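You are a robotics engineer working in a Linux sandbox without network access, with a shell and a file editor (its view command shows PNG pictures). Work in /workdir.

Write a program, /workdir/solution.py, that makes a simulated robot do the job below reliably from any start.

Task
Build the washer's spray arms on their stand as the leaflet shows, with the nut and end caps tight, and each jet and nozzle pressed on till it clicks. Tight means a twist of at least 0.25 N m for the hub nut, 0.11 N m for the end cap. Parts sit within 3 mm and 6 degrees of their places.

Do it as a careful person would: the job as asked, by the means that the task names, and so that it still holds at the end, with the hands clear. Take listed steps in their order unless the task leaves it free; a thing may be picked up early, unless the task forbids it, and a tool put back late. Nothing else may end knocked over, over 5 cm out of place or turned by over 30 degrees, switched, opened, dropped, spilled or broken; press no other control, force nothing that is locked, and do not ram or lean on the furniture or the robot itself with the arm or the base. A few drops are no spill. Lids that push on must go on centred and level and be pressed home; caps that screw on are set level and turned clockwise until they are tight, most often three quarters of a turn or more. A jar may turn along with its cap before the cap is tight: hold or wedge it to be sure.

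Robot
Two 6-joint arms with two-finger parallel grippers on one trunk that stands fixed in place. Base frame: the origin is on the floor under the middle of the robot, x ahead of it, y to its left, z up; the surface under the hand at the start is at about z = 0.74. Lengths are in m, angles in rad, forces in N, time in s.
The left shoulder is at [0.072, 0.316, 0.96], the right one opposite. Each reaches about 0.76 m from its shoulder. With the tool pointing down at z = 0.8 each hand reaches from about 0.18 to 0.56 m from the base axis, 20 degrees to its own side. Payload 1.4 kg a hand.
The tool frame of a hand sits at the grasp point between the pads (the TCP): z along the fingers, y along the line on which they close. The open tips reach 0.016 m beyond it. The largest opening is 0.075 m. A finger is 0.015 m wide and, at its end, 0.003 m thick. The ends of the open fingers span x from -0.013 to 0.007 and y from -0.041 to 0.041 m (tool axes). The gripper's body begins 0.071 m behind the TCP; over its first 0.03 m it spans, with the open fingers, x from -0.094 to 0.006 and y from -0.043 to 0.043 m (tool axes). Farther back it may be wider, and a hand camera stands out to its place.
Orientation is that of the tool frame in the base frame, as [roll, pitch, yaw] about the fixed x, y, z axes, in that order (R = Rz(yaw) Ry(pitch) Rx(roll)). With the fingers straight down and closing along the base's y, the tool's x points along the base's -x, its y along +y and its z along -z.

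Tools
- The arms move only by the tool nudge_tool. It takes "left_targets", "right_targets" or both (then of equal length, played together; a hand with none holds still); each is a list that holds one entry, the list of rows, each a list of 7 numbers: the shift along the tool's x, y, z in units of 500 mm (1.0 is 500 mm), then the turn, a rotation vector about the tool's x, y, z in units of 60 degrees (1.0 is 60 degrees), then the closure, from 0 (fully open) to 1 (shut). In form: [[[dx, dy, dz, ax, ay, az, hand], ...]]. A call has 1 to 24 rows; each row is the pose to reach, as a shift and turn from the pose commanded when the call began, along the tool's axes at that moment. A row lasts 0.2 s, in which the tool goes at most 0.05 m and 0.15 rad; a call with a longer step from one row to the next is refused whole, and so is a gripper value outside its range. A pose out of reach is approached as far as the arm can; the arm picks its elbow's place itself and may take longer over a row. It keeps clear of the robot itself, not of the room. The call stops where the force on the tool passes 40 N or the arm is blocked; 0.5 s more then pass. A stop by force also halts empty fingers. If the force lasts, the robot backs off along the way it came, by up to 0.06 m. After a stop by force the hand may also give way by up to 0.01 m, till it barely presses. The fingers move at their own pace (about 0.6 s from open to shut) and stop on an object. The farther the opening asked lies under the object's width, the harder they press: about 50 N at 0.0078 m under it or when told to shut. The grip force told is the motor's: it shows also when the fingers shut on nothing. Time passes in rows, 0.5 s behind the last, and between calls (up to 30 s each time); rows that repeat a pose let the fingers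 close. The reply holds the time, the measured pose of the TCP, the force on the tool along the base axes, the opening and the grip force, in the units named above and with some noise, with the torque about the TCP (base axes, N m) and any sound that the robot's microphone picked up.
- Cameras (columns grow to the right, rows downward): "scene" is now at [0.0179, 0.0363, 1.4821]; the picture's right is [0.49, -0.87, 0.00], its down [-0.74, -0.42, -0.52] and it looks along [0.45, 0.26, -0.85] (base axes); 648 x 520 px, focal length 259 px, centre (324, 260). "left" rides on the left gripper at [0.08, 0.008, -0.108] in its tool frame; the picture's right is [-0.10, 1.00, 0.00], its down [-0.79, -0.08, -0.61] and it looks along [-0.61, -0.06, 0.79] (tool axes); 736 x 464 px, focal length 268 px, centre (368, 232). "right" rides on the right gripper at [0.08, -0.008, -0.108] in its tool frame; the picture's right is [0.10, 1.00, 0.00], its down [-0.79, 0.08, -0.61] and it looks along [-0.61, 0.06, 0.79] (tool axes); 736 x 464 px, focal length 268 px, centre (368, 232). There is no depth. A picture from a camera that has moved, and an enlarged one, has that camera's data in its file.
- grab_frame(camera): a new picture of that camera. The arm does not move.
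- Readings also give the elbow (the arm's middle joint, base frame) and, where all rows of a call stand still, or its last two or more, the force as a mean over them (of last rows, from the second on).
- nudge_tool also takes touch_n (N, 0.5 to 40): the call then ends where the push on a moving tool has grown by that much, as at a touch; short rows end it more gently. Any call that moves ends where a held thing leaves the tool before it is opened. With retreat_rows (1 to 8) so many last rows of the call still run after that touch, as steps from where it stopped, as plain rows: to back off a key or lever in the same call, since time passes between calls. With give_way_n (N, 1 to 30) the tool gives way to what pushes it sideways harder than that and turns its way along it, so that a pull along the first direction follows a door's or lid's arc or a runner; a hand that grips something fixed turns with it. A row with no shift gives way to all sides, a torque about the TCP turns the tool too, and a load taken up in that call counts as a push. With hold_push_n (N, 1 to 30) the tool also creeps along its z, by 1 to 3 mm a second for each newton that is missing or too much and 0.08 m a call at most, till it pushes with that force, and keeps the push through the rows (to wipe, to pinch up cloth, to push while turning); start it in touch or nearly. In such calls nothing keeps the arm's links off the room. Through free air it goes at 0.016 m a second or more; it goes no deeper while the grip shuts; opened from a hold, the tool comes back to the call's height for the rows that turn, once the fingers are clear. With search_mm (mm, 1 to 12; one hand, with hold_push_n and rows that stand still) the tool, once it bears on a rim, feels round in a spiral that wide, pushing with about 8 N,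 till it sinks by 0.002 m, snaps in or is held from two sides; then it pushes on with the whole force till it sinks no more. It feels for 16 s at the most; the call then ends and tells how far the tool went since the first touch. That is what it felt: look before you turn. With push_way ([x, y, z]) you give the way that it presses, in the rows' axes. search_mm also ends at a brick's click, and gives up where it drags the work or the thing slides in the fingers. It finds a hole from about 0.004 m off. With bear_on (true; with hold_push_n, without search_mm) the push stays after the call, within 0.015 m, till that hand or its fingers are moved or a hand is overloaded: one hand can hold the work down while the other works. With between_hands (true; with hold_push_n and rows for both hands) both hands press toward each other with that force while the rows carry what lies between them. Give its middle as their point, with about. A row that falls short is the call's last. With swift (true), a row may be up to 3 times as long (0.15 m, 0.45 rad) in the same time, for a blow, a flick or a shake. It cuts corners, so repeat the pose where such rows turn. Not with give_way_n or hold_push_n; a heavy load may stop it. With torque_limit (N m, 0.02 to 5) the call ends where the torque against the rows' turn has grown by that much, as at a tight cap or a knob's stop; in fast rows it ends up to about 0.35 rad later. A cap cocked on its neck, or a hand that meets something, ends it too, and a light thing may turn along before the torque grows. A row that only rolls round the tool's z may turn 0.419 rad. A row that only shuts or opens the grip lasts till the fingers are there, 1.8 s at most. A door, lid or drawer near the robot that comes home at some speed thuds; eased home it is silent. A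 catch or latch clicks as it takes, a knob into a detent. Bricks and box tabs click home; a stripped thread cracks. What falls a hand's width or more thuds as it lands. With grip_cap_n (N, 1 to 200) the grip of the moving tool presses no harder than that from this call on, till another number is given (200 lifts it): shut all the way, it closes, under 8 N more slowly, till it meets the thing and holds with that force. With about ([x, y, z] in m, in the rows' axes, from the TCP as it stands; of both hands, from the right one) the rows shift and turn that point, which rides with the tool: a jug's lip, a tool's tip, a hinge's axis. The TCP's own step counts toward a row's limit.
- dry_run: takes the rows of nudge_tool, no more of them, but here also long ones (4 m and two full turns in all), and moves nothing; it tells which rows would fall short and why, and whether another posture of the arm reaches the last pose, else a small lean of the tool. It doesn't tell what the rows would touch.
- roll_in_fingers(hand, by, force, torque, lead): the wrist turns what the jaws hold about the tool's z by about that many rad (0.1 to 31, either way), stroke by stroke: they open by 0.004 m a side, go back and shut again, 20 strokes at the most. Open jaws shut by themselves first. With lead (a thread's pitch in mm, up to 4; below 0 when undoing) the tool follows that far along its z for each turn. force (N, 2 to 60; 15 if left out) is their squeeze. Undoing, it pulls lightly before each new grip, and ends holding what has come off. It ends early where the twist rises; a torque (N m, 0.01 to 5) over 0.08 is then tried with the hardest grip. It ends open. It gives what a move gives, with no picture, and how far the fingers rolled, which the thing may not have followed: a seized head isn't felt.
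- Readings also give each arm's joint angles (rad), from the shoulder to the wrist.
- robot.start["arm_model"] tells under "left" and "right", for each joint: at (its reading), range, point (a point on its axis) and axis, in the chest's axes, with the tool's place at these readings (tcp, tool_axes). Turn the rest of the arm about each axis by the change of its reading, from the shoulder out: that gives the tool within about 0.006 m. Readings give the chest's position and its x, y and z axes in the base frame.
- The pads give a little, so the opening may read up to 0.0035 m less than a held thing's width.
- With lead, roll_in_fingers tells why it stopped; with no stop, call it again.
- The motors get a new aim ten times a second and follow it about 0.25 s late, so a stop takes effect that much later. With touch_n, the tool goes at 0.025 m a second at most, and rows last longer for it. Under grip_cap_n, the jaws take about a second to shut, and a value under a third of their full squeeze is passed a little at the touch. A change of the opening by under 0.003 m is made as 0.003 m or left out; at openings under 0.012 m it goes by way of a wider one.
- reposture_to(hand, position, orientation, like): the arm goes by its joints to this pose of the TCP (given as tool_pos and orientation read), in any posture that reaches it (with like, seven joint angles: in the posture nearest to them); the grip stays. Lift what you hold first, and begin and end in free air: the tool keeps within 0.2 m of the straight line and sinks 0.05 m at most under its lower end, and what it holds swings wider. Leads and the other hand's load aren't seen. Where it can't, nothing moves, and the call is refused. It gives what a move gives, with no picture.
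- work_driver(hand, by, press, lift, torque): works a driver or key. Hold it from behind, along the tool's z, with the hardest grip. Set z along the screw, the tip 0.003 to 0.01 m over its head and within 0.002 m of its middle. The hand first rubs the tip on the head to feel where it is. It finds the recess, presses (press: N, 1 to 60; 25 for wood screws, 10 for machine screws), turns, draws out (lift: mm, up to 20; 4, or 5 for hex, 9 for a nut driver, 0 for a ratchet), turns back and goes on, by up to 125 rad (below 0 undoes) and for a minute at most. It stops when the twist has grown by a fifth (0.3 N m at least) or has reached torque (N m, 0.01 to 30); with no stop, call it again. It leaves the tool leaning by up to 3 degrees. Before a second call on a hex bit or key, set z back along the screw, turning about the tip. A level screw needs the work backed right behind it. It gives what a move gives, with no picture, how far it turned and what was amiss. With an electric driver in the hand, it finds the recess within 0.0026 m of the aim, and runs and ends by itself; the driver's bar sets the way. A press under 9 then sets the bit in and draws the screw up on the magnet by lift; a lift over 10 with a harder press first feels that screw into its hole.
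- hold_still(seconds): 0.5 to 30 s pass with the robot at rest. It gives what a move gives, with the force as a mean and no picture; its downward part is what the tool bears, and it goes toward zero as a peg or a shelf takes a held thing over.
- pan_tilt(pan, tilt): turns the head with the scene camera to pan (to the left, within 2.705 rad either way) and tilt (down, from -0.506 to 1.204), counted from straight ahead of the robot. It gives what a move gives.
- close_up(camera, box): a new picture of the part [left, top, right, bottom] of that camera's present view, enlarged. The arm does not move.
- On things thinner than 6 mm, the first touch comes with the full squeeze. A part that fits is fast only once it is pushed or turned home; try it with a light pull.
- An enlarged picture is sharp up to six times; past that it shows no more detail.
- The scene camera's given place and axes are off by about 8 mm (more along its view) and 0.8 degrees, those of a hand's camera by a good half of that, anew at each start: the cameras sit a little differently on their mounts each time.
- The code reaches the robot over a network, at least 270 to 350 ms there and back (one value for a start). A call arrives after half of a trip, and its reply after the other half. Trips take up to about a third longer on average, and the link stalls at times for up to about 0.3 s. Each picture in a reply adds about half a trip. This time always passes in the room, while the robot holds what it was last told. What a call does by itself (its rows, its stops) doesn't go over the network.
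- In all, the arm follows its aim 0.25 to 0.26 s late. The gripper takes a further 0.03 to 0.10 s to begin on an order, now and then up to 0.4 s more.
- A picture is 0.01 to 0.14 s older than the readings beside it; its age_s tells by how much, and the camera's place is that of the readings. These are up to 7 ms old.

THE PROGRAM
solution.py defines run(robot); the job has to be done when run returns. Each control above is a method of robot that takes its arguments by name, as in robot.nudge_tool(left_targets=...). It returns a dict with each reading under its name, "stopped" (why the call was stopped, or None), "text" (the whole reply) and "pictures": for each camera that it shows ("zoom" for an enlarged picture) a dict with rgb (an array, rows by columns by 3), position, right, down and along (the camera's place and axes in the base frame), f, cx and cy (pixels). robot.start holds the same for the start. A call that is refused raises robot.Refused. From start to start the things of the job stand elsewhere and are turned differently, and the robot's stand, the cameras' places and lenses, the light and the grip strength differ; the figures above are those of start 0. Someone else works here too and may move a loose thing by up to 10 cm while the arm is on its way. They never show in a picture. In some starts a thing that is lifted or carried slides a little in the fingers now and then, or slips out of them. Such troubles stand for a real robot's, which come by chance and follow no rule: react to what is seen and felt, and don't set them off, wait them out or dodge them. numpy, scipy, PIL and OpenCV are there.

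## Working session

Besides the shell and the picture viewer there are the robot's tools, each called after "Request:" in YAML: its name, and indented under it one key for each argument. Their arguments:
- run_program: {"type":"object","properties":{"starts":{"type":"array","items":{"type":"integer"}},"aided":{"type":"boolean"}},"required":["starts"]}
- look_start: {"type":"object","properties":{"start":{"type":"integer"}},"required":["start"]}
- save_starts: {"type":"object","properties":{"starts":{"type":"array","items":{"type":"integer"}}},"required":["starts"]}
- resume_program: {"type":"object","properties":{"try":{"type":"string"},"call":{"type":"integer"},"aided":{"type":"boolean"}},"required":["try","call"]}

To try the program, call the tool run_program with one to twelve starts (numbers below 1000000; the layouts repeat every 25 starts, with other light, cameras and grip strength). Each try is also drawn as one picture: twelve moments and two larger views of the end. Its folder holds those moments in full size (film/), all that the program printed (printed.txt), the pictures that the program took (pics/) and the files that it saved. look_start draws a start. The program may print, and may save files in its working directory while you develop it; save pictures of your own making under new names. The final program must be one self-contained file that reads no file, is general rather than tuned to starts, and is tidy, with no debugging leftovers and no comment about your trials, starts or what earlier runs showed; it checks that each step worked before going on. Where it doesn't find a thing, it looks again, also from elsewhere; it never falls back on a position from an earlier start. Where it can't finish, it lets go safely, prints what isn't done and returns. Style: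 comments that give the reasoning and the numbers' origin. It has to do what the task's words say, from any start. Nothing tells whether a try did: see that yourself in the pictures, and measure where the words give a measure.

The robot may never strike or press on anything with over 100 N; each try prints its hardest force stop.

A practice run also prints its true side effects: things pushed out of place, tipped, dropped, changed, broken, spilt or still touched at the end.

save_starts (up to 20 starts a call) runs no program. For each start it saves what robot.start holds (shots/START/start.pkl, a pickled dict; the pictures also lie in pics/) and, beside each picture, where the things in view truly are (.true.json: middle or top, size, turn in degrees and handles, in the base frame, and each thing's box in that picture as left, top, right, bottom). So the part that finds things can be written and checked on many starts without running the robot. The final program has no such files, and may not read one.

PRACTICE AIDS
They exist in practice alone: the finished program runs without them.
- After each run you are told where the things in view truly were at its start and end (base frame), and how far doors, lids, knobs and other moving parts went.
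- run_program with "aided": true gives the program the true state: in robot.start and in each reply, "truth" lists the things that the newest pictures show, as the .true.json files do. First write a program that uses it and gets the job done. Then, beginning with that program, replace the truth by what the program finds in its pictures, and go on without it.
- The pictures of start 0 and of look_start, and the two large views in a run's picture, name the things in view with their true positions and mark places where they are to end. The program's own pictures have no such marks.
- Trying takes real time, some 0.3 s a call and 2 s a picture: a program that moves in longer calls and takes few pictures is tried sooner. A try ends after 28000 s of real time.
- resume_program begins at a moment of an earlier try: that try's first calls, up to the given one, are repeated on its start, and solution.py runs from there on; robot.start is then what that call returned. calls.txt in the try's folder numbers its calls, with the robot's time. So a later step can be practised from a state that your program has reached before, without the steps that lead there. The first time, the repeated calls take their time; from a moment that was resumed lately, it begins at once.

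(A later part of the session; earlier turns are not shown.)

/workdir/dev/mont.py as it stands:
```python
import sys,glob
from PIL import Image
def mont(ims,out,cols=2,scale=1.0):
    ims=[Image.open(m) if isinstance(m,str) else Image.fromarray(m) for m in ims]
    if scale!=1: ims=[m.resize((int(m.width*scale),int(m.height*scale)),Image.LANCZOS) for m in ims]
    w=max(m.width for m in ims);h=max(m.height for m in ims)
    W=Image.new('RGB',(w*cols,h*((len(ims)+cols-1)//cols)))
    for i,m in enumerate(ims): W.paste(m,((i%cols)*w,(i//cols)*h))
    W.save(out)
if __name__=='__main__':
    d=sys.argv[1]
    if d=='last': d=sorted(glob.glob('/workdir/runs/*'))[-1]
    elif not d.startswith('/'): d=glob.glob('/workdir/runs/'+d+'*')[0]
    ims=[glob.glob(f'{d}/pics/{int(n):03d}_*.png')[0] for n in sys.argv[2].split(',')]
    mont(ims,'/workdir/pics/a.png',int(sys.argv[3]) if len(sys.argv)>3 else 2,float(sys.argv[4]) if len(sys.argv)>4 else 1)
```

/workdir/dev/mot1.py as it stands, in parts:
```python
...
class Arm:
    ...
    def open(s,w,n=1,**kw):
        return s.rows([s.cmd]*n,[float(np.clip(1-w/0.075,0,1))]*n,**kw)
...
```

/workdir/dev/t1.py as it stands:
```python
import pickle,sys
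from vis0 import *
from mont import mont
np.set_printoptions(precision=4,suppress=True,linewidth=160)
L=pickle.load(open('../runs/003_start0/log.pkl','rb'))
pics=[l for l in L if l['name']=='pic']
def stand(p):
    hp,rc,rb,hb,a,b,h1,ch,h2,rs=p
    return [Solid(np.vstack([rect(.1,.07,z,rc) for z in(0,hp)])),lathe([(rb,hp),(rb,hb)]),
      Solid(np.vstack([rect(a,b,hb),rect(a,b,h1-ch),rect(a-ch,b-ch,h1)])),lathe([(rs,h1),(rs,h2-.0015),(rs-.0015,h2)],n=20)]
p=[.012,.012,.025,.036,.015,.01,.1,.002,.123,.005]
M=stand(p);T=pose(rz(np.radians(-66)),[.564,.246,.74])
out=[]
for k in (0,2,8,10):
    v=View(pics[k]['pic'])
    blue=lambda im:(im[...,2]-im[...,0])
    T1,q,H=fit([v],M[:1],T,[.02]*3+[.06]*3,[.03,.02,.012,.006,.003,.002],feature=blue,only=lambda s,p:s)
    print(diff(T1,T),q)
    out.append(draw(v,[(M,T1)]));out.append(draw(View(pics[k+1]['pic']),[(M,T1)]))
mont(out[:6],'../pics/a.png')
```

```bash
cd /workdir/src && cat e_plan.py && cat f_cal.py && cat harness.py && cat dbg.py
```

```text
from d_arm import *
# ---------------------------------------------------------------- room for the hand

CELL, CORNER, CELLS = 0.002, np.array([-0.3, -1.0]), (700, 1100)
PLATFORM = (0.165, 0.47, 0.885)     # front, half width and top of the robot's own body


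def cells(X):
    return (np.asarray(X)[..., :2] - CORNER) / CELL


class Relief:
    """The height of everything on the table, as a map. All of it stands on the table, so a
    hand that is clear somewhere can also get there from straight above."""

    MARGINS = (0.002, 0.006, 0.012, 0.024)

    def __init__(self, fixed, things):
        self.heights = fixed.copy()
        for shape, T in things:
            for piece in shape:
                if isinstance(piece, Solid):
                    X = apply(T, piece.points)
                    corners = cv2.convexHull(np.rint(cells(X)[:, ::-1]).astype(np.int32))
                    u, v, w, h = cv2.boundingRect(corners)
                    window = self.heights[max(v, 0):v + h, max(u, 0):u + w]
                    layer = cv2.fillConvexPoly(np.zeros_like(window), corners - [max(u, 0), max(v, 0)],
                                               float(X[:, 2].max())) if window.size else 0
                    np.maximum(window, layer, out=window)
        disc = lambda r: cv2.getStructuringElement(cv2.MORPH_ELLIPSE, (2 * round(r / CELL) + 1,) * 2)
        self.widened = [cv2.dilate(self.heights, disc(r)) for r in self.MARGINS]

    def height(self, X, margin):
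        """The highest thing within MARGINS[margin] of each point."""
        i, j = np.moveaxis(np.clip(np.rint(cells(X)).astype(int), 0, np.array(CELLS) - 1), -1, 0)
        return self.widened[margin][i, j]

    def gap(self, X, margin):
        """The least height of each row of points over it."""
        return (X[..., 2] - self.height(X, margin)).min(-1)


def finger_points(shut, wide):
    """Points on the fingers' edges while they go from wide to shut: near the tips, and above."""
    points = []
    for z in (16, 11, 5, -2, -10, -20, -31, -42, -52, -62):
        back, front, thick = (np.interp(-z, [-f[0] for f in FINGER], [f[k] for f in FINGER]) for k in (1, 2, 3))
        points += [(x, side * y, z) for x in (back, front) + ((0,) if z == 16 else ()) for side in (1, -1)
                   for y in (shut / MM / 2 + 2, wide / MM / 2 + thick)]
    points = np.array(points) * MM
    return points[points[:, 2] > 0], points[points[:, 2] < 0]


# The palm, the camera on its bar, and the wrist motors, in the tool's axes.
BODY = np.array([(x, y, -68) for x in (-95, -70, -45, -22, 0) for y in (-42, -21, 0, 21, 42)]
                + [(x, y, z) for x, z in ((101, -127), (83, -107), (73, -125)) for y in (-22, 0, 22)]
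                + [(x, 0, -120) for x in (15, 35, 55)]
                + [(-44 + 62 * np.cos(a), 62 * np.sin(a), z) for z in (-160, -200)
                   for a in np.arange(12) * np.pi / 6]) * MM


def forearm_points(side, q):
    """Points along the underside of the arm, from the elbow to the wrist."""
    lean, slope = q[..., 1, None], (q[..., 1] + q[..., 2] - KINK)[..., None]
    along = np.linspace(0, FOREARM, 8)
    r = 0.02 + UPPER_ARM * np.sin(lean) + along * np.sin(slope)
    z = UPPER_ARM * np.cos(lean) + along * np.cos(slope) - 0.06
    return np.stack([r * np.cos(q[..., :1]), r * np.sin(q[..., :1]), z], -1) + shoulder(side)


def effort(arm, T, relief, shut, wide):
    """How awkward each of these poses is for the arm: infinite if out of reach or blocked,
    else growing as the joints near their stops or the hand nears something."""
    q = arm.roughly(T)
    room = leeway(arm.side, q)
    cost = np.full(len(T), np.inf)
    k = room > 0.1
    T, q, room = T[k], q[k], room[k]
    tips, fingers = (apply(T, points) for points in finger_points(shut, wide))
    body = np.concatenate([apply(T, BODY), forearm_points(arm.side, q)], 1)
    # The tips may brush what the part stands on; the rest has to stay above everything.
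    blocked = (relief.gap(tips, 0) < -2.2 * MM) | (relief.gap(fingers, 0) < 2 * MM) | (relief.gap(body, 2) < 2 * MM)
    near = (1.0 * (relief.gap(tips, 1) < -2.2 * MM) + 1.0 * (relief.gap(fingers, 1) < 4 * MM)
            + 0.3 * (relief.gap(fingers, 2) < 4 * MM) + 0.7 * (relief.gap(body, 3) < 10 * MM))
    cost[k] = np.where(blocked, np.inf, 0.2 / room + near + 3 * T[:, 2, 1] ** 2)
    return cost


def in_sight(relief, eyes, X):
    """Whether nothing stands between each eye and the point X."""
    rays = unit(eyes - X)[:, None] * np.arange(0.03, 0.13, 0.004)[:, None]
    return relief.gap(X + rays, 1) > 0


def raised(arm, T, by):
    """The pose that much higher, drawn in toward the shoulder as far as the reach demands."""
    inward = unit((shoulder(arm.side) - T[:3, 3]) * [1, 1, 0])
    options = shift(T, by * (UP + np.linspace(0, 1, 11)[:, None] * inward))
    room = leeway(arm.side, arm.roughly(options))
    enough = room >= min(0.15, leeway(arm.side, arm.roughly(T)), room.max()) - 1e-9
    return options[np.argmax(enough)]


def travel(arm, goal, relief, rest=2):
    """Up, across by the joints, and down; as low as is safe, so that a part that slips out
    does not fall far."""
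    hand = np.vstack(finger_points(arm.width, arm.width) + (BODY,))
    load = np.zeros((0, 3)) if arm.held is None else apply(arm.held.grip, arm.held.kind.skin)
    start, base, twist = arm.T, arm.base, arm.twist(arm.q, 0)
    lifts = (0, 0.02, 0.04, 0.07, 0.1, 0.14, 0.19)
    for up, down in sorted(itertools.product(lifts, lifts), key=sum):
        a, b = raised(arm, start, up), raised(arm, goal, down)
        ends = arm.roughly(np.array([a, b]))
        if leeway(arm.side, ends).min() < 0.02:
            continue
        way = np.linspace(*ends, 4 + int(np.abs(ends[1] - ends[0]).max() / 0.03))
        T = base @ np.array([forward(arm.side, q + twist)[0] for q in way])
        points = np.concatenate([apply(T, np.vstack([hand, load])), forearm_points(arm.side, way)], 1)
        if relief.gap(points, 3).min() > 0.012:
            rise = [arm.angles(P) for P in steps(start, a, 0.03, 0.1)] if up else [arm.q]
            sink = [arm.angles(P) for P in [b] + (steps(b, goal, 0.025, 0.1) if down else [])]
            # The arm runs a quarter second late, so it waits a row at each corner.
            corner = lambda q, lift: [q] * (2 if lift else 1)
            path = rise + corner(rise[-1], up) + arm.sweep(rise[-1], sink[0]) + corner(sink[0], down) + sink[1:]
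            return arm.follow(path, rest)
    raise Trouble('no free way for the %s arm' % arm.hand)


# ---------------------------------------------------------------- grips

TILTS = np.arange(-180, 180, 5) * DEG


def grip_pose(kind, tilt):
    """The tool in the part's frame, `tilt` off its axis. The pads are to cover as much of that
    axis as they can while the corners of the tips, 7 mm to each side, keep off whatever the
    part may stand or lie on."""
    sin, cos = np.sin(tilt), np.cos(tilt)
    height = kind.bite + 7 * MM * abs(sin)
    height = kind.height / 2 if abs(cos) < 0.2 else height if cos > 0 else kind.height - height
    deep = np.sign(sin) * min(6.5 * MM * abs(sin) ** 1.5, kind.radius - 1.5 * MM - 7 * MM * abs(cos))
    R = pointing(0, tilt)
    return pose(R, [deep, 0, height] - R @ TIP)


def opening(kind, roomy):
    return min(kind.width + (0.018 if roomy else 0.009), OPEN)


def spin_level(T):
    """A round part turned about its axis so that its y is level."""
    z = T[:3, 2]
    y = unit(np.cross(UP, z)) if norm(z[:2]) > 1e-3 else np.array([0., 1, 0])
    return pose(np.c_[np.cross(y, z), y, z], T[:3, 3])


def stances(arm, kind, T, relief, spins=24, extra=None):
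    """For each tilt of the grip: the least effort of holding the part where it is at T, the
    tool's pose for it, and whether the fingers may open wide there."""
    turns = np.arange(spins) * 2 * np.pi / spins if kind.round else np.array([0, np.pi])
    grips = np.array([grip_pose(kind, tilt) for tilt in TILTS])
    P = (spin_level(T) if kind.round else T) @ pose(rz(turns))[None] @ grips[:, None]
    cost = np.full((2,) + P.shape[:2], np.inf)
    k = (P[..., 2, 2] < -np.cos(66 * DEG)) & (np.abs(P[..., 2, 1]) < (0.5 if kind.round else 0.8))
    k &= (np.abs(TILTS) <= kind.most_tilt + 1e-6)[:, None]
    if k.any():
        more = 0 if extra is None else extra(arm, P[k])
        for roomy in (0, 1):
            cost[roomy][k] = effort(arm, P[k], relief, kind.width, opening(kind, roomy)) + more + 0.6 * (1 - roomy)
    spin, rows = cost.min(0).argmin(1), np.arange(len(TILTS))
    return cost.min(0)[rows, spin], P[rows, spin], cost[:, rows, spin].argmin(0)


def viewpoints(arm, X, relief, distance=0.2):
    """Poses from which the hand's camera sees X past the fingertips, the best first."""
    toward = heading_of(X - shoulder(arm.side))
    heading, tilt, far = (a.ravel() for a in np.meshgrid(np.arange(-90, 91, 15) * DEG, np.arange(-15, 50, 10) * DEG,
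                                                         distance * np.array([1, 1.2, 1.5, 2])))
    R = pointing(toward + heading, tilt)
    sight = R @ arm.lens[:3, :3] @ unit(np.array([0, -0.36, 1]))
    T = pose(R, X - sight * far[:, None] - R @ arm.lens[:3, 3])
    cost = effort(arm, T, relief, OPEN, OPEN) + 3 * far / distance + 3 * sight[:, 2] + 0.2 * np.abs(heading)
    cost += 3 * np.maximum(0, 0.35 - angle_between(sight, -UP))      # a slant shows which end is up
    low = relief.gap(apply(T, np.vstack(finger_points(OPEN, OPEN) + (BODY,))), 3) < 0.025
    cost[low | ~in_sight(relief, apply(T, [arm.lens[:3, 3]])[:, 0], X)] = np.inf
    return [T[i] for i in np.argsort(cost) if np.isfinite(cost[i])]

from e_plan import *
# ---------------------------------------------------------------- calibration

def sight_stand(view, T, rough):
    """The stand's pose in this view, and its weight matrix; None if it is not seen well."""
    prior = stiffness(np.eye(3), 0.02, 0.06)
    plate, expected = STAND.shape[:1], T
    reach, grain = (0.07, 2 * MM) if rough else (0.015, MM)
    search = Search(view.patch(T[:3, 3], 0.14 + reach, grain), BLUE)
    tries = [search.best(plate, moved(T, np.r_[view.T[:3, 2] * d, UP * a]), reach)
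             for a in (np.arange(-9, 10, 3) * DEG if rough else (0,)) for d in ((-0.02, 0, 0.02) if rough else (0,))]
    T = max(tries, key=lambda t: t[0])[1]
    T = refine([view], plate, T, expected, prior, [0.012, 0.008, 0.005, 0.003] if rough else [0.005, 0.003], BLUE)[0]
    T, share, H = refine([view], STAND.shape, T, expected, prior, [0.003, 0.002, 0.0015], count=400)
    say('   stand', mmdeg(diff(T, expected)), round(share, 2))  #DBG
    return (T, H) if share > 0.65 else None


def fit_errors(arm):
    """The arm's errors under which all its sightings of the stand agree."""
    for tolerance in (1e4, 100, 30, 30):
        H = np.diag(arm.SPREAD ** -2.)
        pull = H @ (arm.USUAL - arm.errors)
        for q, play, stand, relative, W in arm.sightings:
            tool = arm.true_pose(q, play)
            camera, at = tool @ arm.lens, stand[:3, 3]
            rigid = lambda R, centre: np.block([[R, np.cross(R.T, at - centre).T], [0 * R, R]])
            Jq = jacobian(arm.side, q + arm.twist(q, play), apply(inv(arm.base), at))
            J = W @ np.c_[Jq, rigid(tool[:3, :3], camera[:3, 3]), rigid(np.eye(3), shoulder(arm.side)),
                          Jq * weight_torques(arm.side, q), -Jq * play]
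            miss = W @ diff(stand, camera @ relative)
            w = 1 / (1 + miss @ miss / tolerance)
            H += w * J.T @ J
            pull += w * J.T @ miss
        arm.errors += np.linalg.solve(H, pull)


def calibration_postures(arm, X, relief, count):
    """Postures as unlike each other as can be, from which the camera has X clear of the fingers."""
    n = 20000
    draw = np.random.default_rng(0).uniform
    toward, reach = heading_of(X - shoulder(arm.side)) + draw(-0.9, 0.9, n), draw(0.2, 0.62, n)
    place = shoulder(arm.side) + np.c_[reach * np.cos(toward), reach * np.sin(toward), draw(-0.04, 0.04, n)]
    T = pose(pointing(toward + draw(-0.5, 0.5, n), draw(-20, 50, n) * DEG) @ rz(draw(-100, 100, n) * DEG), place)
    c = (inv(T @ arm.lens) @ np.r_[X, 1])[:, :3]
    near = max(0.42, norm(X - shoulder(arm.side)) - 0.2)
    T = T[(c[:, 2] > 0.15) & (norm(c) < near) & (np.abs(c[:, 0] / c[:, 2]) < 0.7) & (np.abs(c[:, 1] / c[:, 2] + 0.42) < 0.16)]
    q = arm.roughly(T)
    high = relief.gap(apply(T, np.vstack(finger_points(OPEN, OPEN) + (BODY,))), 3) > 0.04
    q = q[high & (leeway(arm.side, q) > 0.25)]
    if len(q) < count:
        raise Trouble('the %s hand cannot get a view of the stand' % arm.hand)
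    chosen = [q[norm(q - q.mean(0)).argmin()]]
    while len(chosen) < count:
        chosen.append(q[norm(q[:, None] - chosen).min(1).argmax()])
    tour = [chosen.pop(0)]
    while chosen:
        tour.append(chosen.pop(int(norm(np.array(chosen) - tour[-1]).argmin())))
    return tour


def calibrate(arm, stand, relief):
    """The readings are some degrees off. Pictures of the stand from unlike postures tell how."""
    for q in calibration_postures(arm, stand[:3, 3], relief, 10):
        travel(arm, arm.true_pose(q, 0), relief, rest=3)
        view = arm.look(stand[:3, 3] + 0.03 * UP, 0.45 if len(arm.sightings) < 3 else 0.26)
        seen = sight_stand(view, stand, rough=len(arm.sightings) < 5)
        if seen:
            # Beyond the picture's own error, a posture repeats to about 0.4 mm and 0.1 degrees.
            spread = np.linalg.inv(seen[1]) + np.diag([0.4 * MM] * 3 + [0.1 * DEG] * 3) ** 2
            arm.sightings.append((arm.q, arm.play, stand, inv(view.T) @ seen[0], np.linalg.inv(np.linalg.cholesky(spread))))
            fit_errors(arm)
    say('calibrated', arm.hand, (arm.errors[:6] / DEG).round(1), mmdeg(arm.errors[6:12]), mmdeg(arm.errors[12:18]), (arm.errors[18:] / DEG).round(2))  #DBG
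    if len(arm.sightings) < 5:
        raise Trouble('the %s hand did not find the stand' % arm.hand)

import pickle,time,os,traceback
from PIL import Image
np.set_printoptions(precision=4,suppress=True,linewidth=200,legacy='1.25')
OUT=open('out.txt','w');LOG=[];STATE={'n':0,'pics':0,'t':0}
def say(*a): print(*a,file=OUT,flush=True)
def mmdeg(x): return (np.asarray(x)*([1e3]*3+[57.3]*3)[:len(x)]).round(1)
def show(view,items,name,X=None,half=None,count=500):
    if X is not None: view=view.patch(X,half,half/200)
    im=np.clip(view.image,0,255).astype(np.uint8).copy()
    for k,(shape,T) in enumerate(items):
        for u in visible_edges(shape,T,view,count)[1]: im[int(round(u[1])),int(round(u[0]))]=[(255,0,255),(0,255,0),(255,255,0)][k%3]
    t='%d %s'%(STATE['n'],name);cv2.putText(im,t,(3,13),0,.42,(0,0,0),3);cv2.putText(im,t,(3,13),0,.42,(255,255,255),1)
    os.makedirs('dbg',exist_ok=True);STATE['pics']+=1
    Image.fromarray(im).save('dbg/%04d_%03d_%s.jpg'%(STATE['n'],STATE['pics'],name.replace(' ','_')),quality=92)
class Spy:
    def __init__(s,robot): s.robot=robot;s.start=robot.start;s.Refused=robot.Refused;s.truth=robot.start.get('truth')
    def __getattr__(s,name):
        def f(**kw):
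            STATE['n']+=1
            try: r=getattr(s.robot,name)(**kw)
            except s.Refused as e: say('   [%d %s REFUSED]'%(STATE['n'],name),e);raise
            STATE['t']=r.get('time_s',STATE['t'])
            if r.get('truth'): s.truth=r['truth']
            x=[l for l in r['text'].split('\n') if l and not l.startswith(('left_','right_','chest','head','time_s','left joints','right joints'))]
            if x and name not in('grab_frame','close_up'): say('   [%d %s %.0fs]'%(STATE['n'],name,STATE['t']),{k:v for k,v in kw.items() if 'targets' not in k and k not in('like','position','orientation')},x)
            LOG.append((STATE['n'],name,kw,{k:v for k,v in r.items() if k not in('pictures','text')}))
            return r
        return f
    def __reduce__(s): return (dict,())
def checkpoint(job,name):
    say('=== checkpoint',name,'call',STATE['n'],'t',round(STATE['t']))
    os.makedirs('ck',exist_ok=True);pickle.dump(freeze(job),open('ck/%04d.pkl'%STATE['n'],'wb'))
def dump(): pickle.dump(LOG,open('log.pkl','wb'))
from c_parts import *
import pickle,sys,time,glob
from PIL import Image
np.set_printoptions(precision=4,suppress=True,linewidth=180,legacy='1.25')
def mont(ims,out='/workdir/pics/a.png',cols=2,scale=1.0):
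    ims=[Image.open(m) if isinstance(m,str) else Image.fromarray(np.clip(m,0,255).astype(np.uint8)) for m in ims]
    if scale!=1: ims=[m.resize((int(m.width*scale),int(m.height*scale)),Image.LANCZOS) for m in ims]
    w=max(m.width for m in ims);h=max(m.height for m in ims)
    W=Image.new('RGB',(w*cols,h*((len(ims)+cols-1)//cols)))
    for i,m in enumerate(ims): W.paste(m,((i%cols)*w,(i//cols)*h))
    W.save(out)
def draw(view,items,count=600,text=''):
    im=np.clip(view.image,0,255).astype(np.uint8).copy()
    for k,(shape,T) in enumerate(items):
        for u in visible_edges(shape,T,view,count)[1]: im[int(round(u[1])),int(round(u[0]))]=[(255,0,255),(0,255,0),(255,255,0)][k%3]
    if text: cv2.putText(im,text,(3,13),0,.42,(0,0,0),3);cv2.putText(im,text,(3,13),0,.42,(255,255,255),1)
    return im
def mmdeg(x): return (np.asarray(x)*([1e3]*3+[57.3]*3)[:len(x)]).round(1)
KINDS={'bearing ring':RING,'wash arm':WASH_ARM,'arm spacer':SPACER,'rinse arm':RINSE_ARM,'thrust washer':WASHER,'hub nut':NUT,'end cap':CAP,'wash jet':JET,'rinse nozzle':NOZZLE,'arm stand':STAND}
```

```bash
cd /workdir; ls dev runs shots; python -c "
import json,glob
print(glob.glob('shots/1/pics/*'))
d=json.load(open(sorted(glob.glob('shots/1/pics/*scene*.true.json'))[0]))
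for t in (d if isinstance(d,list) else d.get('things',d)): print(t)
"
```

```text
dev:
build.sh
cal.pkl
cal1.py
cal2.pkl
e1.py
e2.py
e3.py
e4.py
e5.py
e6.py
kin.py
kin0.py
models.py
mont.py
mot0.py
mot1.py
out.txt
shape.py
t1.py
t10.py
t11.py
t12.py
t13.py
t14.py
t15.py
t16.py
t17.py
t2.py
t3.py
t4.py
t5.py
t6.py
t7.py
t8.py
t9.py
views.pkl
vis0.py
w.txt

runs:
002_start0
003_start0
004_start0
005_start1
005_start8
006_start1
007_start1
008_start1

shots:
0
1
10
11
12
13
14
15
16
17
18
19
2
3
4
5
6
7
8
9
['shots/1/pics/000_scene.png', 'shots/1/pics/000_left.json', 'shots/1/pics/000_left.png', 'shots/1/pics/000_scene.json', 'shots/1/pics/000_scene.true.json', 'shots/1/pics/000_right.true.json', 'shots/1/pics/000_right.png', 'shots/1/pics/000_left.true.json', 'shots/1/pics/000_right.json']
{'name': 'arm stand', 'centre': [0.458, 0.048, 0.802], 'size': [0.2, 0.14, 0.123], 'yaw': 108.0, 'tilt': 0, 'foot_top_z': [0.74, 0.863], 'box': [282, 264, 355, 317]}
{'name': 'bearing ring', 'centre': [0.542, 0.449, 0.752], 'size': [0.052, 0.052, 0.009], 'yaw': -14.0, 'tilt': 0, 'foot_top_z': [0.748, 0.757], 'box': [189, 252, 207, 267]}
{'name': 'wash arm', 'centre': [0.545, 0.29, 0.772], 'size': [0.34, 0.048, 0.03], 'yaw': 0.0, 'tilt': 0, 'foot_top_z': [0.757, 0.787], 'box': [226, 263, 252, 307]}
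{'name': 'arm spacer', 'centre': [0.718, -0.311, 0.757], 'size': [0.046, 0.046, 0.019], 'yaw': 24.0, 'tilt': 0, 'foot_top_z': [0.748, 0.767], 'box': [418, 223, 432, 236]}
{'name': 'rinse arm', 'centre': [0.545, -0.17, 0.768], 'size': [0.27, 0.044, 0.022], 'yaw': 0.0, 'tilt': 0, 'foot_top_z': [0.757, 0.779], 'box': [381, 233, 396, 306]}
{'name': 'thrust washer', 'centre': [0.505, -0.3, 0.76], 'size': [0.036, 0.036, 0.004], 'yaw': -90.0, 'tilt': 0, 'foot_top_z': [0.758, 0.762], 'box': [425, 275, 438, 285]}
{'name': 'hub nut', 'centre': [0.38, -0.277, 0.758], 'size': [0.038, 0.038, 0.02], 'yaw': 39.0, 'tilt': 0, 'foot_top_z': [0.748, 0.768], 'box': [423, 310, 438, 325]}
{'name': 'end cap', 'centre': [0.41, 0.42, 0.757], 'size': [0.028, 0.028, 0.019], 'yaw': -90.0, 'tilt': 0, 'foot_top_z': [0.748, 0.767], 'box': [186, 289, 198, 300]}
{'name': 'end cap', 'centre': [0.46, 0.4, 0.757], 'size': [0.028, 0.028, 0.019], 'yaw': -141.0, 'tilt': 0, 'foot_top_z': [0.748, 0.767], 'box': [198, 275, 210, 286]}
{'name': 'wash jet', 'centre': [0.333, 0.431, 0.749], 'size': [0.019, 0.019, 0.018], 'yaw': 56.0, 'tilt': 180, 'foot_top_z': [0.74, 0.758], 'box': [176, 315, 185, 323]}
{'name': 'wash jet', 'centre': [0.47, 0.355, 0.757], 'size': [0.019, 0.019, 0.018], 'yaw': -90.0, 'tilt': 0, 'foot_top_z': [0.748, 0.766]}
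{'name': 'wash jet', 'centre': [0.674, 0.444, 0.757], 'size': [0.019, 0.019, 0.018], 'yaw': -60.0, 'tilt': 0, 'foot_top_z': [0.748, 0.766], 'box': [208, 226, 215, 233]}
{'name': 'rinse nozzle', 'centre': [0.458, -0.324, 0.757], 'size': [0.015, 0.015, 0.018], 'yaw': -103.0, 'tilt': 0, 'foot_top_z': [0.748, 0.766], 'box': [439, 291, 445, 298]}
{'name': 'rinse nozzle', 'centre': [0.507, -0.097, 0.749], 'size': [0.015, 0.015, 0.018], 'yaw': 66.0, 'tilt': 180, 'foot_top_z': [0.74, 0.758]}
{'name': 'rinse nozzle', 'centre': [0.51, -0.238, 0.757], 'size': [0.015, 0.015, 0.018], 'yaw': -84.0, 'tilt': 0, 'foot_top_z': [0.748, 0.766]}
{'name': 'rinse nozzle', 'centre': [0.673, -0.251, 0.757], 'size': [0.015, 0.015, 0.018], 'yaw': -102.0, 'tilt': 0, 'foot_top_z': [0.748, 0.766]}
```

View /workdir/start0/pics/000_scene.png

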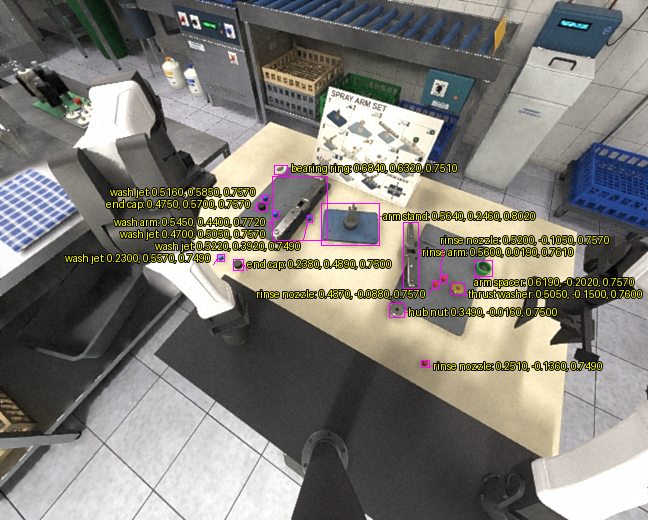

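```bash
cd /workdir && cat > src/lay.py <<'E'
import json,glob,numpy as np
def truth(n):
    out=[]
    for f in sorted(glob.glob(f'/workdir/shots/{n}/pics/*.true.json'),key=lambda f:'scene' not in f):
        d=json.load(open(f));d=d if isinstance(d,list) else d.get('things',d)
        for t in d:
            if not any(t['name']==o['name'] and t['centre']==o['centre'] for o in out): out.append(t)
    return out
if __name__=='__main__':
  for n in range(20):
    T=truth(n);s=''
    for t in T:
        if t['name'] in('arm stand','wash arm','rinse arm') or t['tilt']>3:
            s+=' | %s %s y%d t%d'%(t['name'].split()[0][:2]+t['name'].split()[1][:3],' '.join('%.3f'%c for c in t['centre']).replace('0.','.'),t['yaw'],t['tilt'])
    print(n,len(T),s)
E
python src/lay.py; sed -n 1,200p dev/e5.py | head -70
```

```text
0 16  | arsta .564 .246 .802 y-66 t0 | berin .684 .632 .751 y154 t14 | waarm .545 .440 .772 y0 t0 | riarm .560 .019 .761 y-160 t4
1 16  | arsta .458 .048 .802 y108 t0 | waarm .545 .290 .772 y0 t0 | riarm .545 -.170 .768 y0 t0 | wajet .333 .431 .749 y56 t180 | rinoz .507 -.097 .749 y66 t180
2 16  | arsta .504 .137 .802 y114 t0 | berin .653 .528 .752 y-105 t16 | waarm .545 .340 .772 y0 t0 | riarm .545 -.120 .768 y0 t0
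3 16  | arsta .506 .055 .802 y-74 t0 | waarm .545 .340 .772 y0 t0 | riarm .545 -.120 .768 y0 t0
4 16  | arsta .537 .110 .802 y27 t0 | waarm .491 .304 .767 y0 t42 | riarm .545 -.120 .768 y0 t0
5 16  | arsta .540 .124 .802 y171 t0 | waarm .545 .340 .772 y0 t0 | riarm .538 -.086 .763 y179 t42
6 16  | arsta .388 .434 .802 y140 t0 | berin .180 .854 .752 y-86 t17 | waarm .216 .626 .772 y45 t0 | arspa .671 .159 .756 y-132 t17 | riarm .541 .301 .768 y45 t0 | wajet .020 .541 .751 y55 t123
7 16  | arsta .526 -.192 .802 y-114 t0 | berin .613 .229 .752 y32 t16 | waarm .545 .040 .772 y0 t0 | riarm .545 -.420 .768 y0 t0
8 16  | arsta .513 -.080 .802 y-150 t0 | waarm .550 .117 .772 y177 t0 | riarm .545 -.332 .768 y0 t0 | wajet .358 .256 .752 y31 t27 | wajet .732 .287 .752 y-21 t25
9 16  | arsta .480 .163 .802 y-68 t0 | waarm .545 .440 .772 y0 t0 | riarm .545 -.020 .768 y0 t0 | wajet .489 .642 .750 y178 t90
10 16  | arsta .463 .146 .802 y18 t0 | waarm .545 .390 .772 y0 t0 | arspa .729 -.158 .755 y-141 t16 | riarm .545 -.070 .768 y0 t0 | wajet .567 .618 .749 y81 t180
11 16  | arsta .498 .087 .802 y-73 t0 | waarm .495 .289 .765 y171 t26 | riarm .537 -.115 .768 y1 t0
12 16  | arsta .526 -.184 .802 y-50 t0 | berin .690 .235 .750 y-53 t13 | waarm .545 .040 .772 y0 t0 | riarm .551 -.379 .760 y-179 t25 | wajet .333 .168 .749 y164 t180
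13 16  | arsta .510 -.185 .802 y125 t0 | berin .546 .227 .752 y123 t17 | waarm .545 .040 .772 y0 t0 | riarm .545 -.420 .768 y0 t0 | wajet .732 .144 .752 y152 t26 | rinoz .697 -.642 .749 y169 t180
14 16  | arsta .468 .100 .802 y0 t0 | waarm .545 .340 .772 y0 t0 | arspa .728 -.248 .755 y-82 t16 | riarm .545 -.120 .768 y0 t0
15 16  | arsta .526 .137 .802 y37 t0 | waarm .545 .340 .772 y0 t0 | arspa .730 -.200 .755 y-115 t15 | riarm .545 -.120 .768 y0 t0
16 16  | arsta .552 .101 .802 y45 t0 | waarm .545 .340 .772 y0 t0 | arspa .481 -.315 .755 y-112 t15 | riarm .545 -.120 .768 y0 t0 | hunut .357 -.092 .753 y47 t21 | wajet .486 .544 .749 y-180 t90 | rinoz .360 -.280 .747 y91 t90
17 16  | arsta .542 .146 .802 y-158 t0 | berin .523 .532 .751 y-99 t14 | waarm .545 .340 .772 y0 t0 | arspa .729 -.187 .755 y-41 t16 | riarm .535 -.087 .762 y26 t5
18 16  | arsta .543 .085 .802 y55 t0 | waarm .545 .290 .772 y0 t0 | riarm .545 -.170 .768 y0 t0
19 16  | arsta .511 .150 .802 y-140 t0 | waarm .545 .340 .772 y0 t0 | arspa .618 -.310 .756 y-100 t19 | riarm .545 -.117 .768 y-2 t0
def run(robot):
    try:
        (L,R),x=startup(robot)
        A=R
        A.joints(ik(A.h,pose(tool(0),[0.35,0.3*SIDE[A.h],0.98]))[0])
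        # platform probe
        def probe(T):
            E=inv(A.cmd)@T;M=inv(A.cmd)@pose(T[:3,:3],[.36,T[1,3],T[2,3]])
            t=robot.dry_run(right_targets=[[[*(X[:3,3]/.5).tolist(),*(rotvec(X[:3,:3])/(np.pi/3)).tolist(),0.] for X in(M,E)]])['text']
            return t
        for y,z,yaw in((-.15,.75,0),(-.15,.80,0),(-.15,.85,0),(-.15,.90,0),(-.15,.95,0),(-.15,.75,1.57),(-.15,.85,1.57),(-.15,.9,1.57),(-.45,.75,0),(-.55,.75,-.5),(-.55,.75,-1.57),(-.0,.78,1.)):
            say(y,z,yaw,probe(pose(tool(yaw),[.08,y,z])))
        A.open(.075)
        seen=set()
        for t in robot.start['truth']:
            X=np.array(t['centre']);key=(t['name'],t['tilt'])
            if (X[1]>.05)!=(A.h=='left') or key in seen or t['name']=='arm stand': continue
            seen.add(key)
            spots=[X] if 'arm'!=t['name'][-3:] else [X+[d*t['size'][0],0,0] for d in(-.42,-.2,0,.3)]
            for Y in spots:
                n=0
                for tilt,side in((0,0),(20,.4),(55,-.3),(35,0),(45,0)):
                    if n==3: break
                    T=aim(A,Y,D(tilt),.2 if tilt<50 else .24,side)
                    T=shift(T,[0,0,max(0,.83-T[2,3])])
                    q,m=ik(A.h,T)
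                    if q is None or m<.1: continue
                    A.travel(T);n+=1
                    v=A.look(Y,5.75 if max(t['size'])<.04 else 3);LOG[-1]['thing']=t
        A.joints(ik(A.h,pose(tool(0),[0.35,0.3*SIDE[A.h],0.98]))[0],hold=0);park(A)
        # stand
        A=L;S=level(x);yaw=x[2]+np.pi/2-np.pi*np.round((x[2]+np.pi/2+.55)/np.pi);say('yaw',yaw)
        A.joints(ik(A.h,pose(tool(0),[0.35,0.3*SIDE[A.h],0.98]))[0],hold=0)
        yaw=D(108-180);G=pose(tool(yaw,D(25)),S[:3,3]+[0,0,.07])
        A.travel(shift(G,[0,0,.09]));A.open(.05,2);A.line(G);A.look()
        f0=A.call('hold_still',seconds=.5)['left_force']
        A.open(0,3);say(A.width,A.r['left_finger_force']);A.look()
        for k in range(4):
            A.rows([shift(A.cmd,[0,0,.01])]*3);say(f0,A.force,A.T[:3,3],A.width);A.look()
            scene(robot,S[:3,3],4,scene(robot))
        A.rows([shift(A.cmd,[-.12*k/8,0,0]) for k in range(1,9)]);say(A.force,A.T[:3,3]);A.look()
        for k in range(4):
            A.rows([shift(A.cmd,[0,0,-.01])]*3);say(A.force,A.T[:3,3])
        A.open(.05,3);A.line(shift(A.T,[0,0,.1]));A.look()
    finally: save()
```

```bash
cd /workdir/src && cat t1.py && cat shp.py | head -40 && python -c "
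import pickle
V=pickle.load(open('../dev/views.pkl','rb'))
print(len(V),type(V[0]),V[0].keys() if isinstance(V[0],dict) else len(V[0]))
"
```

```text
from dbg import *
V=pickle.load(open('../dev/views.pkl','rb'));ims=[]
for key,vs in V.items():
    K=KINDS[key[0]]
    for i,(pic,cT,t) in enumerate(vs):
        T0=pose(rx(np.pi) if key[1] else np.eye(3),[*t['centre'][:2],t['foot_top_z'][key[1]>0]]);v=View.of(pic,cT);t0=time.time()
        mid=np.array(t['centre']) if K.round else v.on_level(v.size/2,.775)
        S=Search(v.patch(mid,(K.radius if K.round else .08)+.018,.3*MM),K.tint)
        sc,T=S.best(K.shape,T0,.012);t1=time.time()
        T,share,H=refine([v],K.shape,T,T0,stiffness(np.eye(3),.005,.1 if K.round else .02),[.002,.0012,.0007,.0004],K.tint,300 if K.round else 900)
        s2=S.map(K.shape,T,0)[0,0]
        print(key,round(sc,2),round(s2,2),round(share,2),mmdeg(diff(T,T0)),mmdeg(np.sqrt(np.diag(np.linalg.inv(H)))),round(t1-t0,2),round(time.time()-t1,2))
        if i%2==0: ims.append(draw(v.patch(mid,.03 if K.round else .06,(.2 if K.round else .4)*MM),[(K.shape,T)],500 if K.round else 1500))
mont(ims,cols=6)
from dbg import *
from scipy.spatial import cKDTree
def fit_shape(G,build,p,psig,prior,reaches,count=600,tint=None):
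    """G: list of [view,T,T0]; p in mm"""
    p=np.array(p,float);p0=p.copy();free=[i for i in range(len(p)) if psig[i]>0]
    for reach in reaches:
        M=build(p);Ms=[build(p+.1*np.eye(len(p))[i]) for i in free]
        H=np.diag(1/np.array(psig)[free]**2);b=-H@(p-p0)[free];back=[];rs=[]
        for g in G:
            v,T,T0=g;T=g[1]=refine([v],M,T,T0,prior,[reach],tint,count)[0]
            X,uv,nrm,sort=visible_edges(M,T,v,count);W=apply(T,X);px=max(2,reach*v.f/norm(W.mean(0)-v.eye))
            at,sl=nearest_edges(v,uv,nrm,sort,px,tint);r=np.sum((at-uv)*nrm,1)
            c=apply(inv(v.T),W);gg=(np.c_[nrm,-np.sum(nrm*c[:,:2],1)/c[:,2]]*v.f/c[:,2:])@v.T[:3,:3].T;J=np.c_[gg,np.cross(W-T[:3,3],gg)]
            def off(m):
                X2,u2,n2,s2=visible_edges(m,T,v,count*8);k=cKDTree(np.c_[u2,s2*100,n2*4,X2*3e3]).query(np.c_[uv,sort*100,nrm*4,X*3e3])[1]
                return np.sum((u2[k]-uv)*n2[k],1)
            o0=off(M);lim=2.5e-3*v.f/c[:,2];Js=[(off(m)-o0)/.1 for m in Ms];Js=[np.where(np.abs(j)<lim,j,0) for j in Js]
            sc=max(.5,.25*px);A=np.c_[J,np.array(Js).T];w=np.clip(sl-.5,0,1)/(1+(r/sc)**2)**2/sc**2*min(1,40/len(r));rs.append(np.median(np.abs(r)))
            HH=A.T@(A*w[:,None]);bb=A.T@(r*w);HH[:6,:6]+=prior;bb[:6]-=prior@diff(T,T0)
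            K=np.linalg.solve(HH[:6,:6],np.c_[HH[:6,6:],bb[:6]]);H+=HH[6:,6:]-HH[6:,:6]@K[:,:-1];b+=bb[6:]-HH[6:,:6]@K[:,-1];back.append((g,K))
        dp=1.5*np.linalg.solve(H,b);p[free]+=dp
        for g,K in back: g[1]=moved(g[1],K[:,-1]-K[:,:-1]@dp)
    print(p.round(2),'med',np.median(rs).round(2),'\nsd',np.sqrt(np.diag(np.linalg.inv(H))).round(2),flush=True)
    return p
def arm(p):
    hx,hy,H,ax,ay,w0,x1,w1,xa,xb,rn,zn,rb=p[:13]
    M=sum([spout(x,rn,rb,H,zn) for x in(-xb,-xa,xa,xb)],[stack(oblong(hx,hy,0),oblong(hx,hy,H)),Hole(oblong(ax,ay,H)),blade(hx,w0,x1,w1,H,1),blade(hx,w0,x1,w1,H,-1)])
    if len(p)>13: M+=spout(p[13],p[14],p[15],H,p[16])+spout(-p[13],p[14],p[15],H,p[16])
    return M
if __name__=='__main__':
  V=pickle.load(open('../dev/views.pkl','rb'))
  nut=lambda p:[lathe((p[0],p[1]),(p[0],p[2]),(p[3],20)),Hole(circle(p[4],20),weight=4)]
  for key,build,p,fixed in (('wash arm',arm,[24,24,20,14.5,9.6,37.7,170,30,54.4,98,5,28,2.55,150.5,9.7,6.9,30],[1,2,6]),('rinse arm',arm,[21,22,14,9.5,14.6,24,135,18.5,64,121,4,22,2],[1,2,6]),('hub nut',nut,[19,6,18,17,5.15],[0])):
    if key[0]!=sys.argv[1]: continue
    G=[];K=KINDS[key]
    for pic,cT,t in V[key,0]:
        T0=pose(np.eye(3),[*t['centre'][:2],t['foot_top_z'][0]]);v=View.of(pic,cT);mid=np.array(t['centre']) if K.round else v.on_level(v.size/2,.775)
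        S=Search(v.patch(mid,.09,.3*MM));T=max((S.best(build(p),shift(T0,v.T[:3,2]*d),.012) for d in(-.006,-.003,0,.003,.006)),key=lambda x:x[0])[1]
        G.append([v,T,T0])
    sig=np.full(len(p),2.);sig[fixed]=0Traceback (most recent call last):
  File "<string>", line 4, in <module>
    print(len(V),type(V[0]),V[0].keys() if isinstance(V[0],dict) else len(V[0]))
                      ~^^^
KeyError: 0
```

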